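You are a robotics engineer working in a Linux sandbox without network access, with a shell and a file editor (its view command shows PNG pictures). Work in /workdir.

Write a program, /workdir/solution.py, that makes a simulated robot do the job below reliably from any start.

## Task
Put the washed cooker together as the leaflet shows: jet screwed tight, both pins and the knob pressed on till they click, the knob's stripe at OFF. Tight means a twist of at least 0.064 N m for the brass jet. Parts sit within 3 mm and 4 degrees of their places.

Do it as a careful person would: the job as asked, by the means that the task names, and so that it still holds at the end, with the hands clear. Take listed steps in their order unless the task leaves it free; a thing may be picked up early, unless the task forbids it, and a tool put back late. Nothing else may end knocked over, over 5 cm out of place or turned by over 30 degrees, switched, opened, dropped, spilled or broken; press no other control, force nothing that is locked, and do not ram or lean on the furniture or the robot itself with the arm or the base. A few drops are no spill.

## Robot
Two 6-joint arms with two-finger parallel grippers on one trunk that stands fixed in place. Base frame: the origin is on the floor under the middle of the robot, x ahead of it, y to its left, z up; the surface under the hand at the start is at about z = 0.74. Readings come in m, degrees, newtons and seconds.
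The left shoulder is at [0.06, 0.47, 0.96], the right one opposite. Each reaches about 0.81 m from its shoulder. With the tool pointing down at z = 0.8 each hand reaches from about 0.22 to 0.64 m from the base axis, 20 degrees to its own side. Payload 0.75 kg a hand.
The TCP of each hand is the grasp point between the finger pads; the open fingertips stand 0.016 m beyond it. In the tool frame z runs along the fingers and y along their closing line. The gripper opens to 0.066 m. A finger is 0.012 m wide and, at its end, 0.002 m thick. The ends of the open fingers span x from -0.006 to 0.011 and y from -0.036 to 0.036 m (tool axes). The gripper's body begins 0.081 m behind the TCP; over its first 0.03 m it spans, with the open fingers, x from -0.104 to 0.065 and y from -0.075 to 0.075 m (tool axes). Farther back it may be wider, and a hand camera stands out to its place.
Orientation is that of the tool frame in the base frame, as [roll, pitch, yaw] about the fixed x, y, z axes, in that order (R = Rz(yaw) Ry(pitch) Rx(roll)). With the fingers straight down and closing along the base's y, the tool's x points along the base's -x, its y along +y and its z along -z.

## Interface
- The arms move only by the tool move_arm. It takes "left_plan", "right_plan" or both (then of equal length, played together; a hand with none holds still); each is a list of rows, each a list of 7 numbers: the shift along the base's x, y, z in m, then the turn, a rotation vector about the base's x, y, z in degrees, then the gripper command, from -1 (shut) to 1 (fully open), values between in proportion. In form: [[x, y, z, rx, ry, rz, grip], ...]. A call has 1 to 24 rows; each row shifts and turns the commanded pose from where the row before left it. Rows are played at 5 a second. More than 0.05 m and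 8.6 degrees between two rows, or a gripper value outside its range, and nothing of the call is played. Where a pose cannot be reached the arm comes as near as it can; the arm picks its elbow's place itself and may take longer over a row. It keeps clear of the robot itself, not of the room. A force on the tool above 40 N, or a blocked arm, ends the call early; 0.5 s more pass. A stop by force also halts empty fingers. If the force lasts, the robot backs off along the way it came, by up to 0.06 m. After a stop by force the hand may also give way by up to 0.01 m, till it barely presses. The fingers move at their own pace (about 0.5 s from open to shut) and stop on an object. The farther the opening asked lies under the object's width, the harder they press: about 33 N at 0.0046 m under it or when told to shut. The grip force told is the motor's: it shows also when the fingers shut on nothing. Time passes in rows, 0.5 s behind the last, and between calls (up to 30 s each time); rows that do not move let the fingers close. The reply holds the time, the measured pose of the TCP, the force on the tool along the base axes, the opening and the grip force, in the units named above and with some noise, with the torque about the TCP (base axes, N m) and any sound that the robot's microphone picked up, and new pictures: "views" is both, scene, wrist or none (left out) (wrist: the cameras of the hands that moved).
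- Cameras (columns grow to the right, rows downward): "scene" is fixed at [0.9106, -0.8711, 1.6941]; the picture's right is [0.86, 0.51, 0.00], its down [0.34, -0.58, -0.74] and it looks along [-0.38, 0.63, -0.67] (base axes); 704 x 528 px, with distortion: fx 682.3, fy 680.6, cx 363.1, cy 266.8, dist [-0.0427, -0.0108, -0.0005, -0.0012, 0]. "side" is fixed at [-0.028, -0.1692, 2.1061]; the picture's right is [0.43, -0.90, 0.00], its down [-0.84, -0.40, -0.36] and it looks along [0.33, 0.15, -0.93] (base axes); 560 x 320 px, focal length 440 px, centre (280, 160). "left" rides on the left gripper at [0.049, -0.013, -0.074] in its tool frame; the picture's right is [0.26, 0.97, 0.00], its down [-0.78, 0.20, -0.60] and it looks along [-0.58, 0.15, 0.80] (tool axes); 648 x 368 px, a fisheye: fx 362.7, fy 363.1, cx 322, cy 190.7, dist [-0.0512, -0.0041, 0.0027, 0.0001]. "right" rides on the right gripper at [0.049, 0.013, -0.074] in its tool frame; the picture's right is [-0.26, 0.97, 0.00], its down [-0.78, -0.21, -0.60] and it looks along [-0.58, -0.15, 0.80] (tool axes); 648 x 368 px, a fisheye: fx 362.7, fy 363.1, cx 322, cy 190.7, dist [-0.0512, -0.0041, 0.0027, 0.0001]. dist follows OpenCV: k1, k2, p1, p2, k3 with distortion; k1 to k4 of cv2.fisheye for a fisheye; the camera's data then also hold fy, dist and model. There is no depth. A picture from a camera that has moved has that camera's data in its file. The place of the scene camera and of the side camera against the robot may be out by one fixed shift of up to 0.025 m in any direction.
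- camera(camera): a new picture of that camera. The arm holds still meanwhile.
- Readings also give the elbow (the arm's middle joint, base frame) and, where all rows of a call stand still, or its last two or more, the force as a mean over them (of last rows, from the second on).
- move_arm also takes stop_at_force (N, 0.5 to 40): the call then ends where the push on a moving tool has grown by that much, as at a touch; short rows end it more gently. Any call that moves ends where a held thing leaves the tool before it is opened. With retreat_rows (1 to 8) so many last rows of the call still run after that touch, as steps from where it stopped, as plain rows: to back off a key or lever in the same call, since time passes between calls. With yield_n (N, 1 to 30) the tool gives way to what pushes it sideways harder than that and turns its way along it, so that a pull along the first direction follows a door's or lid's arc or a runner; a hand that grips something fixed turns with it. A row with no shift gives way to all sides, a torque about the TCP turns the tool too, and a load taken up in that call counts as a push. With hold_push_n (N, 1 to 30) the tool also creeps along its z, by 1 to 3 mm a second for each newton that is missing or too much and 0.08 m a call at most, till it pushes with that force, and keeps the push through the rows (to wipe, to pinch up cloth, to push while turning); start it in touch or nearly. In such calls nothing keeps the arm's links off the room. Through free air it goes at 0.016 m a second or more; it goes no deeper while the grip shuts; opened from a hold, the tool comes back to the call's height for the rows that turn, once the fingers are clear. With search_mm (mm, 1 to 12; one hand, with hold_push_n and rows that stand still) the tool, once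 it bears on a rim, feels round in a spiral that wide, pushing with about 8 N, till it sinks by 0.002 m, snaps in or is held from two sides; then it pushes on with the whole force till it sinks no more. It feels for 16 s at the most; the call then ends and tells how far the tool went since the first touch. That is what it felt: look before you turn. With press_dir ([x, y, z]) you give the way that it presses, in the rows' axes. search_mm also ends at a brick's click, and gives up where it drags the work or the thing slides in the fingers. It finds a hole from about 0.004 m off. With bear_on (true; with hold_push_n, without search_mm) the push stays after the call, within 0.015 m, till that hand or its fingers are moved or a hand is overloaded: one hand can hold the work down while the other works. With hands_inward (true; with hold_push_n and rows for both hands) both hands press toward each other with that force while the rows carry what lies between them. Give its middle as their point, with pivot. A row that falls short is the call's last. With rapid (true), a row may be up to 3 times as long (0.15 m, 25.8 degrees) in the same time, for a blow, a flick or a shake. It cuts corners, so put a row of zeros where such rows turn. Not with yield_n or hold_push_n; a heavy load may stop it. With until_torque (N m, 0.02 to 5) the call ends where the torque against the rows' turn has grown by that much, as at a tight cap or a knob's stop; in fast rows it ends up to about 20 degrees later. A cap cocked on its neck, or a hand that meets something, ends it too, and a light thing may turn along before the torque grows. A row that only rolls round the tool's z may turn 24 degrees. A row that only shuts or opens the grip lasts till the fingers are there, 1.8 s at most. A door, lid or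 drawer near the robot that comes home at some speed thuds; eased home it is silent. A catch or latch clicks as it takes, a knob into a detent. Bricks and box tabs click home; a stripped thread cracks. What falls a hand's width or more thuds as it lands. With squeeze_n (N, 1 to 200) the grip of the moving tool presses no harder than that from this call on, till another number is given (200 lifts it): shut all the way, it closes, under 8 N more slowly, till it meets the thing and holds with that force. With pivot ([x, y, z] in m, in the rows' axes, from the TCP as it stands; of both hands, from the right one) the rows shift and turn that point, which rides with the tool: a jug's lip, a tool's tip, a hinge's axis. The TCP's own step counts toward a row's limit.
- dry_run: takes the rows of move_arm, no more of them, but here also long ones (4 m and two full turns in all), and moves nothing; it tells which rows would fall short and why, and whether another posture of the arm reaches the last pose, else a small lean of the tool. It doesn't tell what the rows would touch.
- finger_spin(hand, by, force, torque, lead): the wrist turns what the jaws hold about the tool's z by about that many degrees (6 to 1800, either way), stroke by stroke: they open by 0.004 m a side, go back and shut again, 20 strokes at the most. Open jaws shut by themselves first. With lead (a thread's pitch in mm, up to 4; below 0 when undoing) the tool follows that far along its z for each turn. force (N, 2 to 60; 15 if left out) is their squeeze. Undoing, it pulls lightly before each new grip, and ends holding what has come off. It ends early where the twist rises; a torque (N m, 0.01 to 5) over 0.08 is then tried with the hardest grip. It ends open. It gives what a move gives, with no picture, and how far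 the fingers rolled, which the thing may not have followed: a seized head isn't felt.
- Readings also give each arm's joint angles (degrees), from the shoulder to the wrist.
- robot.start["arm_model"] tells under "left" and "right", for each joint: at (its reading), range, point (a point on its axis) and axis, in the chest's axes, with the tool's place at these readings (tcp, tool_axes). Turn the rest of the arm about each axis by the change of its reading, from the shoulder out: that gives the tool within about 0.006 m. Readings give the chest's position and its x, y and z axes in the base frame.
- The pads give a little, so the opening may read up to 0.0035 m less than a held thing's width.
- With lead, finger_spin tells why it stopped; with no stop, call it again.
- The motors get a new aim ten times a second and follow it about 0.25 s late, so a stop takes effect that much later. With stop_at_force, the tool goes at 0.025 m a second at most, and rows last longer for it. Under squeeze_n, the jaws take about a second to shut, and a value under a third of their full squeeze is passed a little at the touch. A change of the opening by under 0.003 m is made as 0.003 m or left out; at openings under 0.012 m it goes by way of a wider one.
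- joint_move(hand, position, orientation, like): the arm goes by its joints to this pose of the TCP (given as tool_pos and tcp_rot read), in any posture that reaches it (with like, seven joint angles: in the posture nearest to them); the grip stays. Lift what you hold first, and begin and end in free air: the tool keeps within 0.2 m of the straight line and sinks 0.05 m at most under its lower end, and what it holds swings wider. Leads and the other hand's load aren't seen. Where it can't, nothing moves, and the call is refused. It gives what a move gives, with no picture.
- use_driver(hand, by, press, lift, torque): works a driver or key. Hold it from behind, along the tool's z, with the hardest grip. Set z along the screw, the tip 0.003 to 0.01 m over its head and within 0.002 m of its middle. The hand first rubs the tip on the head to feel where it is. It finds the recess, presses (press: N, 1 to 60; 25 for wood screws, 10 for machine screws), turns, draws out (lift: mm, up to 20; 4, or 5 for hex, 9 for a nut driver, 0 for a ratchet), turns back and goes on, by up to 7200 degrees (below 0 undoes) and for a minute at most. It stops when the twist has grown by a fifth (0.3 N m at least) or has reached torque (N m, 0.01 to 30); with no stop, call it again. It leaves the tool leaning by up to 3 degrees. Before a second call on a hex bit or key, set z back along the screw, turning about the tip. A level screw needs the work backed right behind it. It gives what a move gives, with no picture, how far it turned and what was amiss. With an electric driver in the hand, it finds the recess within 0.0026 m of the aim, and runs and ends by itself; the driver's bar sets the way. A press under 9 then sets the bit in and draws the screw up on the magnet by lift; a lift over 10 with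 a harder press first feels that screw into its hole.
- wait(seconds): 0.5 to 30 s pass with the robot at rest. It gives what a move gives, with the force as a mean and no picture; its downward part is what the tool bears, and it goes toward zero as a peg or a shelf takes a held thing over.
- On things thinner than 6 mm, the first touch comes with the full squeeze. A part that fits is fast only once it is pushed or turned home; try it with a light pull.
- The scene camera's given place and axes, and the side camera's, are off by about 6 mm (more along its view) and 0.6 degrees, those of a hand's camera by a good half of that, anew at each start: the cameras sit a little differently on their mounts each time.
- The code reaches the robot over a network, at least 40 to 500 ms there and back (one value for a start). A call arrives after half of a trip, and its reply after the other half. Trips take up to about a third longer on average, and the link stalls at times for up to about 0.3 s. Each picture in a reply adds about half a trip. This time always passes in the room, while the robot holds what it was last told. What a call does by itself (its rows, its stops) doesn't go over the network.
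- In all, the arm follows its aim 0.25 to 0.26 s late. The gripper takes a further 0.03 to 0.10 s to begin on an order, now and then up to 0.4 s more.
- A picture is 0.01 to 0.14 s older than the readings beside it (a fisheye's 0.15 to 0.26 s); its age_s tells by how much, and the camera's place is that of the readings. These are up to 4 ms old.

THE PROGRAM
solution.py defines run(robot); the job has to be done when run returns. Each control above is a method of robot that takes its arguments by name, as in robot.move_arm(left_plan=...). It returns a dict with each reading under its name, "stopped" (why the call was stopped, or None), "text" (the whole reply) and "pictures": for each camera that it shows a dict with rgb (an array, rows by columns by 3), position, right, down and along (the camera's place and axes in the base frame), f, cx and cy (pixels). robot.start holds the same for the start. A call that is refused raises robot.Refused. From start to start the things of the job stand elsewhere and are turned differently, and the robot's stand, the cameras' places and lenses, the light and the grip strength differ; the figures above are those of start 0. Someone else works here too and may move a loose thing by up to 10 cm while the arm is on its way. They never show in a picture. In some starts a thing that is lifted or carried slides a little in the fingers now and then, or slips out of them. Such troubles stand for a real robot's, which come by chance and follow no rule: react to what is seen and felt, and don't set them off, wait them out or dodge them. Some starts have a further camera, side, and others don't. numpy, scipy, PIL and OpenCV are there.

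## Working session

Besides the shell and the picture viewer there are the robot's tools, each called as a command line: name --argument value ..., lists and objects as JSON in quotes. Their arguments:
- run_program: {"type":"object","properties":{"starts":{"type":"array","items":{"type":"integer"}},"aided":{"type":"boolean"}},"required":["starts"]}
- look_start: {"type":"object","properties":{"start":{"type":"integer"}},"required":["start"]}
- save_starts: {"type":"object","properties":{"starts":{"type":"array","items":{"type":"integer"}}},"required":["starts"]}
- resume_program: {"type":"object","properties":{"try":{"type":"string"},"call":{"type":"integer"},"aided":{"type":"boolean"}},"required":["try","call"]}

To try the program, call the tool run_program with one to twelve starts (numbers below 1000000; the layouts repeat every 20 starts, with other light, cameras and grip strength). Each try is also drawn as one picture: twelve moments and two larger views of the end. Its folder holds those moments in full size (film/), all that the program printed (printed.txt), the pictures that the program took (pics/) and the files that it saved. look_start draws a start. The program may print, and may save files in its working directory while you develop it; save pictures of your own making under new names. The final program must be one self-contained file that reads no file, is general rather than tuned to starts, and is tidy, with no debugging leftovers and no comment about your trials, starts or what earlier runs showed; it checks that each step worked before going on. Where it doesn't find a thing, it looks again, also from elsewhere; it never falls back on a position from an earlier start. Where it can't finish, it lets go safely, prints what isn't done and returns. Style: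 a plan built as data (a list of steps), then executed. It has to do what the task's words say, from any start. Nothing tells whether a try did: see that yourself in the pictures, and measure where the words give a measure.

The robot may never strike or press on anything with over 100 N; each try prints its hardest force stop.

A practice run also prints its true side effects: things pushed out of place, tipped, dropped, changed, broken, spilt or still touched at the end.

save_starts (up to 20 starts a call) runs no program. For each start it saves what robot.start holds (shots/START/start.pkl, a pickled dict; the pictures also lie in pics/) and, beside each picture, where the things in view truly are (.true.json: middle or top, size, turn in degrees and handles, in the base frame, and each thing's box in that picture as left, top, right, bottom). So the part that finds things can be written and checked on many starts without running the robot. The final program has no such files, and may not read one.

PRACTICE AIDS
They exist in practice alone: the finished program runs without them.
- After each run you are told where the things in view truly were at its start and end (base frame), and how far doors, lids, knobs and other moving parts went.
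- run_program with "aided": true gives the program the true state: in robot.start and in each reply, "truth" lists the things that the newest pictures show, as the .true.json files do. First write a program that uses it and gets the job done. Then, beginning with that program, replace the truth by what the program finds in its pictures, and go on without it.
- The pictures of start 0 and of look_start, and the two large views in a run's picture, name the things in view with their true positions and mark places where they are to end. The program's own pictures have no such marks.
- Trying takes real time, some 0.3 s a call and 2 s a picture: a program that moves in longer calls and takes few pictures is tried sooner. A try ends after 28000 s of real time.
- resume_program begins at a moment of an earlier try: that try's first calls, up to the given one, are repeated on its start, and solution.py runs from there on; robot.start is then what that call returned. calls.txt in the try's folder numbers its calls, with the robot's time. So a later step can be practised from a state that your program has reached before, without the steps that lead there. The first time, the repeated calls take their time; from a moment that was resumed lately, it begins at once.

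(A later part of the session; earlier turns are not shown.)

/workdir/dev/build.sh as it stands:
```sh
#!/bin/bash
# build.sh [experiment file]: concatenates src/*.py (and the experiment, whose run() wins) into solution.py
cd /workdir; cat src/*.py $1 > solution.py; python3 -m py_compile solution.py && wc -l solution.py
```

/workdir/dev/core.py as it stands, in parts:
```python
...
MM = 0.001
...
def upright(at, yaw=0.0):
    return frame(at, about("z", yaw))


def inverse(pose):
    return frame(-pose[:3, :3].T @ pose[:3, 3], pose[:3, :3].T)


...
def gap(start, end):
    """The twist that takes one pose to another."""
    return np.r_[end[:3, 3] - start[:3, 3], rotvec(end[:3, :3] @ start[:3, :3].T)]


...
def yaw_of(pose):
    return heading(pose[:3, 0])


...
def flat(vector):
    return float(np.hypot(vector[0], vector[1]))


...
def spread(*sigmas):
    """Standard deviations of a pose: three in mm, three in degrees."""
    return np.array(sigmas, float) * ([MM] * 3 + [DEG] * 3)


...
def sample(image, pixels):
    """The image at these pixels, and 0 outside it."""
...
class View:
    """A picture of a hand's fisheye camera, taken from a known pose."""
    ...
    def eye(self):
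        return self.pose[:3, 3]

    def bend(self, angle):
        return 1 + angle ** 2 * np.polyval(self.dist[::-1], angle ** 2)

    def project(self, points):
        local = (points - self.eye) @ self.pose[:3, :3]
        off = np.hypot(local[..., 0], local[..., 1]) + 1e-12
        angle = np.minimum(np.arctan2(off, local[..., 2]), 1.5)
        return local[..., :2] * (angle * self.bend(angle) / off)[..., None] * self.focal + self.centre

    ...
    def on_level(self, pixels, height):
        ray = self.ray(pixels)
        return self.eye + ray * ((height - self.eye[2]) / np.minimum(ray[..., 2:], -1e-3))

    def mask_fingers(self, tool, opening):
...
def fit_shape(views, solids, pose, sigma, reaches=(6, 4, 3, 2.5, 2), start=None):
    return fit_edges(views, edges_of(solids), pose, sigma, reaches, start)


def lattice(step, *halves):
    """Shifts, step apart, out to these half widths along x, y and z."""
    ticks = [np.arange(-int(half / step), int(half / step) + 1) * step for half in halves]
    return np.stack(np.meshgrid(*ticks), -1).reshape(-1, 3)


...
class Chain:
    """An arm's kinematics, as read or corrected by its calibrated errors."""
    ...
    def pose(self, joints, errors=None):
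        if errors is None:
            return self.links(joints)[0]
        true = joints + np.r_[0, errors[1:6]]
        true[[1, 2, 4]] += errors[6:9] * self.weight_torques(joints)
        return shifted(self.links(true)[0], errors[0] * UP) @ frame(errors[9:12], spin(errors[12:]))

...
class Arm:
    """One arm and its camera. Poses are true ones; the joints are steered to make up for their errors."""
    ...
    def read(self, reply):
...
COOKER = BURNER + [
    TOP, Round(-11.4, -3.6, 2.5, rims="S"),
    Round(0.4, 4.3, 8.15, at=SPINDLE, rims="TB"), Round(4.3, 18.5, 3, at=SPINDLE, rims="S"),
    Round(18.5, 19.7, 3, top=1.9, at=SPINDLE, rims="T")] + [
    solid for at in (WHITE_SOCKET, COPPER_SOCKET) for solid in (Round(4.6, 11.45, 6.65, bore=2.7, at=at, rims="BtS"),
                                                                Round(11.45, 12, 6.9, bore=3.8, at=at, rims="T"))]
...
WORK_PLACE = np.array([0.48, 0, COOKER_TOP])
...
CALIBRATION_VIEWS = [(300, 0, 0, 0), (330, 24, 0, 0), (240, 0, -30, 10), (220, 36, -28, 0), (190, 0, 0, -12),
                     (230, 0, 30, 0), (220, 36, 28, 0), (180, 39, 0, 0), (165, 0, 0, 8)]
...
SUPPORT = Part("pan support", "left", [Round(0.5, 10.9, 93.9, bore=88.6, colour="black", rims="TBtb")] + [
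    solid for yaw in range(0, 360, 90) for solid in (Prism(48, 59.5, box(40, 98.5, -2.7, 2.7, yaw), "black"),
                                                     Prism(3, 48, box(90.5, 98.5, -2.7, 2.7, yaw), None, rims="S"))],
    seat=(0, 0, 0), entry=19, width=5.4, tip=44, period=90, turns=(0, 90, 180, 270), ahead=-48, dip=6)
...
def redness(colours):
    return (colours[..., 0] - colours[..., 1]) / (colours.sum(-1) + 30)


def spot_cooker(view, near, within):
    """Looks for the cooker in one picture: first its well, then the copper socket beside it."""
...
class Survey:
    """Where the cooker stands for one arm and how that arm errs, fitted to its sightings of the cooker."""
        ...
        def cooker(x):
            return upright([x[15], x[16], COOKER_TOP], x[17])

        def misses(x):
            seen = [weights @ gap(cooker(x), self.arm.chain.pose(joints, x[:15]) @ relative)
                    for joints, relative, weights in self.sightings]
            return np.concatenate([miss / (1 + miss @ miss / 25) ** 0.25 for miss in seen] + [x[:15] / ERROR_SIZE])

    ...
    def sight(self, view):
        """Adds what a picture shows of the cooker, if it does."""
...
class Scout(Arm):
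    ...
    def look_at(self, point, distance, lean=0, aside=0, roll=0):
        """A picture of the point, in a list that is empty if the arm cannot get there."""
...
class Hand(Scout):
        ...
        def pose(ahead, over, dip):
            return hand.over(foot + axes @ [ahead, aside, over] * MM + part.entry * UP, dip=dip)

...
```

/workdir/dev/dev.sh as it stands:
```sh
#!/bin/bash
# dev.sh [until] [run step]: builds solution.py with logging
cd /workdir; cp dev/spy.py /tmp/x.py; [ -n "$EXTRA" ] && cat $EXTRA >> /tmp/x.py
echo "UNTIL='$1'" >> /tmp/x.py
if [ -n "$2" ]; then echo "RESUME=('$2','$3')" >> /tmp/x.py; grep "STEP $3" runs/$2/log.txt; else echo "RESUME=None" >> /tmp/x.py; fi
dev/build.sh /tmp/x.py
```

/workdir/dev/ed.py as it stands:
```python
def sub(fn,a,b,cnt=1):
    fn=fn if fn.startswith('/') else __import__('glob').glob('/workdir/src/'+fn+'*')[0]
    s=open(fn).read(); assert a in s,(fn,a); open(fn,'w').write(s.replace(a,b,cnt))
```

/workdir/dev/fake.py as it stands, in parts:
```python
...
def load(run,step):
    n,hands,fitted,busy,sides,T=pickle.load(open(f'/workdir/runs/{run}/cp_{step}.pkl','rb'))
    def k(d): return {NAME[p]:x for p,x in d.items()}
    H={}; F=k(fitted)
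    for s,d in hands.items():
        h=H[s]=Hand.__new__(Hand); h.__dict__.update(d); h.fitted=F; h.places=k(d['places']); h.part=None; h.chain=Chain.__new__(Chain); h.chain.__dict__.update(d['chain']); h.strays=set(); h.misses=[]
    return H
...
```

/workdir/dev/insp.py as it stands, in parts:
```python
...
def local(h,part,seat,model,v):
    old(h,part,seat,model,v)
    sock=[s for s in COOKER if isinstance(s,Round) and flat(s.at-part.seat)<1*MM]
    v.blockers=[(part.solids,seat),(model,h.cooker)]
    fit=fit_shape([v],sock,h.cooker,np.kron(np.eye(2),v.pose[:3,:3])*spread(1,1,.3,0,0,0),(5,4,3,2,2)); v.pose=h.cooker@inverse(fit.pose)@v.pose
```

```bash
cd /workdir/dev; cat > ed228.py <<'EOF'
from ed import sub
sub('f_survey','''def spot_cooker(view, near, within):
    """Looks for the cooker in one picture: first its well, then the copper socket beside it."""
    guesses = []
    for tile in lattice(60 * MM, within + 29 * MM, within + 29 * MM, 0):''','''def spot_cooker(view, near):
    """Looks for the cooker in one picture: first its well, then the copper socket beside it."""
    def fit(pose):
        return fit_shape([view], COOKER, pose, spread(8, 8, 8, 2, 2, 3), (10, 8, 8, 6, 6, 4, 4, 3, 2))

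    guesses = []
    for tile in lattice(60 * MM, 0.15, 0.15, 0):''')
sub('f_survey','''        pose = poses[redness(sample(smooth, view.project(sockets))).argmax()]
        fits.append(fit_shape([view], COOKER, pose, spread(8, 8, 8, 2, 2, 3), (10, 8, 8, 6, 6, 4, 4, 3, 2)))
    return max(fits, key=lambda fit: fit.matched)
''','''        fits.append(fit(poses[redness(sample(smooth, view.project(sockets))).argmax()]))
    best = max(fits, key=lambda fit: fit.matched)
    turned = [fit(upright(best.pose[:3, 3], yaw_of(best.pose) + turn)) for turn in (90, 180, 270)]
    return max([best] + turned, key=lambda fit: fit.matched)
''')
sub('f_survey','''        self.arm, self.sightings, self.cooker = arm, [], None

    def add(self, view, fit):
''','''        self.arm, self.sightings, self.cooker, self.doubts = arm, [], upright(WORK_PLACE), 0

    def add(self, view, fit):
        """Takes in a sighting if it agrees with the others. After two that do not, the others are given up."""
''')
sub('f_survey','''        self.sightings.append((view.joints, inverse(view.tool) @ fit.pose, weights))
''','''        sightings = self.sightings + [(view.joints, inverse(view.tool) @ fit.pose, weights)]
''')
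sub('f_survey','''for joints, relative, weights in self.sightings]''','''for joints, relative, weights in sightings]''')
sub('f_survey','''        self.arm.errors, self.cooker, self.misses = result.x[:15], cooker(result.x), result.fun
''','''        if np.sqrt(np.mean(result.fun[:-15] ** 2)) < 1.5:
            self.sightings, self.arm.errors, self.cooker, self.doubts = sightings, result.x[:15], cooker(result.x), 0
        elif self.doubts and self.sightings:
            self.sightings = []
            self.add(view, fit)
        else:
            self.doubts += 1
''')
sub('f_survey','''            near = (WORK_PLACE, 150 * MM) if self.cooker is None else (self.cooker[:3, 3], 50 * MM)
            fit = max(fit, spot_cooker(view, *near), key=lambda fit: fit.matched)
''','''            fit = max(fit, spot_cooker(view, self.cooker[:3, 3]), key=lambda fit: fit.matched)
''')
sub('f_survey','''
    @property
    def sound(self):
        """Whether enough sightings agree with each other."""
        return len(self.sightings) >= 6 and np.sqrt(np.mean(self.misses[:-15] ** 2)) < 1.5
''','')
sub('h','''        for _ in range(3):
            survey = Survey(self)
            for stand in CALIBRATION_VIEWS:
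                for view in self.look_at(WORK_PLACE if survey.cooker is None else survey.cooker[:3, 3], *stand):
                    survey.sight(view)
            if survey.sound:
                self.cooker = survey.cooker
                return
''','''        survey = Survey(self)
        for stand in CALIBRATION_VIEWS * 3:
            for view in self.look_at(survey.cooker[:3, 3], *stand):
                survey.sight(view)
            if len(survey.sightings) == len(CALIBRATION_VIEWS):
                self.cooker = survey.cooker
                return
''')
EOF
python3 ed228.py; cat ../src/*.py > core.py; sed -n 20,100p ../src/f_survey.py
cat > calstat.py <<'EOF'
import pickle,sys,time,glob,numpy as np
import core
from core import *
from fake import view_of
np.set_printoptions(suppress=True,linewidth=200,precision=2)
_ls=core.least_squares; RM=[]
def ls(*a,**k):
    r=_ls(*a,**k); RM.append(np.sqrt(np.mean(r.fun[:-15]**2))); return r
core.least_squares=ls
for run in sys.argv[1:]:
    L=pickle.load(open(f'{run}/log.pkl','rb'))
    n,hands,*_=pickle.load(open(f'{run}/cp_jet.pkl','rb'))
    for side in('left','right'):
        E=[e for e in L if e['tag']=='calibrate' and e['side']==side][2:]
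        d=hands[side]; a=Arm.__new__(Arm); a.chain=Chain.__new__(Chain); a.chain.__dict__.update(d['chain']); a.errors=np.zeros(15); a.mount=d['mount']
        s=Survey(a); del RM[:]; t=time.time()
        for e in E:
            tool=a.chain.pose(e['joints'],a.errors); v=View(e['pic'],tool@a.mount); v.tool,v.joints,v.opening=tool,e['joints'],e['open']; v.mask_fingers(tool,v.opening)
            s.sight(v)
        print(run[-12:],side[0],len(E),len(s.sightings),np.array(RM),f'{time.time()-t:.0f}s',gap(d['cooker'],s.cooker)[:2]*1e3,flush=True)
EOF
(python3 calstat.py ../runs/049_start20* ../runs/049_start21[2-3] > /tmp/c1.txt 2>&1 &  python3 calstat.py ../runs/049_start21[4-9] > /tmp/c2.txt 2>&1; wait); cat /tmp/c1.txt /tmp/c2.txt
```

```text
    return inverse(best.pose) @ mount


def redness(colours):
    return (colours[..., 0] - colours[..., 1]) / (colours.sum(-1) + 30)


def spot_cooker(view, near):
    """Looks for the cooker in one picture: first its well, then the copper socket beside it."""
    def fit(pose):
        return fit_shape([view], COOKER, pose, spread(8, 8, 8, 2, 2, 3), (10, 8, 8, 6, 6, 4, 4, 3, 2))

    guesses = []
    for tile in lattice(60 * MM, 0.15, 0.15, 0):
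        pose = upright(near + tile)
        points, ways = outline(BURNER, pose, view.eye, 5 * MM)
        shifts = lattice(2.5 * MM, 30 * MM, 30 * MM, 0)
        for lift in (-12, 0, 12):
            lifted = shifts + unit(view.eye - pose[:3, 3]) * lift * MM
            scores = view.scan(carry(pose, points), ways, lifted, 2.5)
            guesses.append(np.r_[pose[:3, 3] + lifted[scores.argmax()], scores.max()])
    guesses, fits = np.array(guesses), []
    for k in peaks(guesses[:, :3], guesses[:, 3], 8 * MM, 4):
        poses = [upright(guesses[k, :3], yaw) for yaw in range(0, 360, 3)]
        sockets = np.array([carry(pose, np.r_[COPPER_SOCKET, 9] * MM) for pose in poses])
        smooth = cv2.GaussianBlur(view.image * view.free[..., None], (0, 0), 4)
        fits.append(fit(poses[redness(sample(smooth, view.project(sockets))).argmax()]))
    best = max(fits, key=lambda fit: fit.matched)
    turned = [fit(upright(best.pose[:3, 3], yaw_of(best.pose) + turn)) for turn in (90, 180, 270)]
    return max([best] + turned, key=lambda fit: fit.matched)


class Survey:
    """Where the cooker stands for one arm and how that arm errs, fitted to its sightings of the cooker."""

    def __init__(self, arm):
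        self.arm, self.sightings, self.cooker, self.doubts = arm, [], upright(WORK_PLACE), 0

    def add(self, view, fit):
        """Takes in a sighting if it agrees with the others. After two that do not, the others are given up."""
        lever = np.eye(6)
        lever[:3, 3:] = np.cross(fit.pose[:3, 3] - view.tool[:3, 3], np.eye(3))
        noise = lever @ np.diag(spread(0.25, 0.25, 0.25, 0.07, 0.07, 0.07) ** 2) @ lever.T
        weights = np.linalg.inv(np.linalg.cholesky(np.linalg.inv(fit.information + np.eye(6)) + noise))
        sightings = self.sightings + [(view.joints, inverse(view.tool) @ fit.pose, weights)]

        def cooker(x):
            return upright([x[15], x[16], COOKER_TOP], x[17])

        def misses(x):
            seen = [weights @ gap(cooker(x), self.arm.chain.pose(joints, x[:15]) @ relative)
                    for joints, relative, weights in sightings]
            return np.concatenate([miss / (1 + miss @ miss / 25) ** 0.25 for miss in seen] + [x[:15] / ERROR_SIZE])

        start = np.r_[self.arm.errors, fit.pose[:2, 3], yaw_of(fit.pose)]
        result = least_squares(misses, start, x_scale=np.r_[ERROR_SIZE, 5 * MM, 5 * MM, 1], max_nfev=15)
        if np.sqrt(np.mean(result.fun[:-15] ** 2)) < 1.5:
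            self.sightings, self.arm.errors, self.cooker, self.doubts = sightings, result.x[:15], cooker(result.x), 0
        elif self.doubts and self.sightings:
            self.sightings = []
            self.add(view, fit)
        else:
            self.doubts += 1

    def sight(self, view):
        """Adds what a picture shows of the cooker, if it does."""
        fit = Fit(None)
        if len(self.sightings) >= 2:
            fit = fit_shape([view], COOKER, self.cooker, spread(4, 4, 4, 1, 1, 1), (8, 6, 4, 3, 2, 2))
        if fit.share < 0.5:
            fit = max(fit, spot_cooker(view, self.cooker[:3, 3]), key=lambda fit: fit.matched)
        if fit.share > 0.4 and fit.matched > 100:
            self.add(view, fit)
049_start200 l 8 8 [0.03 0.31 0.33 0.41 0.55 0.67 0.71 0.71] 4s [0. 0.]
049_start200 r 9 9 [0.04 0.33 0.36 0.44 0.48 0.51 0.62 0.72 0.71] 5s [0. 0.]
049_start202 l 8 8 [0.01 0.15 0.29 0.5  0.55 0.52 0.57 0.65] 4s [0. 0.]
049_start202 r 8 8 [0.   0.19 0.25 0.33 0.48 0.49 0.64 0.65] 4s [0. 0.]
049_start203 l 8 8 [0.01 0.08 0.35 0.36 0.48 0.67 0.74 0.74] 4s [0. 0.]
049_start203 r 8 8 [0.01 0.2  0.22 0.26 0.39 0.45 0.45 0.61] 4s [0. 0.]
049_start205 l 9 9 [0.   0.42 0.99 0.97 0.95 1.01 0.99 0.94 0.94] 5s [0. 0.]
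049_start205 r 8 8 [0.01 0.25 0.33 0.4  0.45 0.57 0.55 0.54] 4s [0. 0.]
049_start212 l 8 8 [0.02 0.18 0.17 0.35 0.38 0.53 0.55 0.57] 4s [0. 0.]
049_start212 r 9 9 [0.02 0.08 0.25 0.3  0.29 0.29 0.45 0.43 0.44] 4s [0. 0.]
049_start213 l 9 9 [0.02 0.05 0.57 0.77 0.77 0.8  0.76 0.76 0.74] 5s [0. 0.]
049_start213 r 8 8 [0.02 0.19 0.35 0.34 0.56 0.58 0.6  0.59] 4s [0. 0.]
049_start214 l 8 8 [0.01 0.17 0.24 0.3  0.39 0.54 0.67 0.69] 4s [0. 0.]
049_start214 r 8 8 [0.01 0.39 0.42 0.46 0.43 0.42 0.45 0.46] 4s [0. 0.]
049_start215 l 8 8 [0.03 0.37 0.57 0.72 0.81 0.83 0.86 0.87] 4s [0. 0.]
049_start215 r 8 8 [0.03 0.19 0.34 0.48 0.55 0.74 0.78 0.78] 4s [0. 0.]
049_start216 l 16 11 [0.03 0.35 0.47 6.46 6.   0.05 0.55 0.75 0.84 0.93 0.94 1.27 1.21 1.23 1.2  1.19] 12s [-0.35  0.32]
049_start216 r 8 8 [0.01 0.09 0.3  0.52 0.59 0.59 0.6  0.58] 4s [0. 0.]
049_start217 l 8 8 [0.01 0.52 0.54 0.54 0.68 0.73 0.74 0.73] 4s [0. 0.]
049_start217 r 8 8 [0.01 0.27 0.28 0.39 0.44 0.44 0.45 0.45] 4s [0. 0.]
049_start218 l 8 8 [0.   0.22 0.48 0.46 0.53 0.56 0.74 0.76] 4s [0. 0.]
049_start218 r 8 8 [0.01 0.32 0.37 0.39 0.48 0.56 0.66 0.72] 4s [0. 0.]
049_start219 l 8 8 [0.01 0.14 0.23 0.36 0.46 0.56 0.55 0.57] 4s [0. 0.]
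049_start219 r 9 9 [0.02 0.19 0.3  0.4  0.41 0.45 0.51 0.5  0.52] 4s [0. 0.]
```

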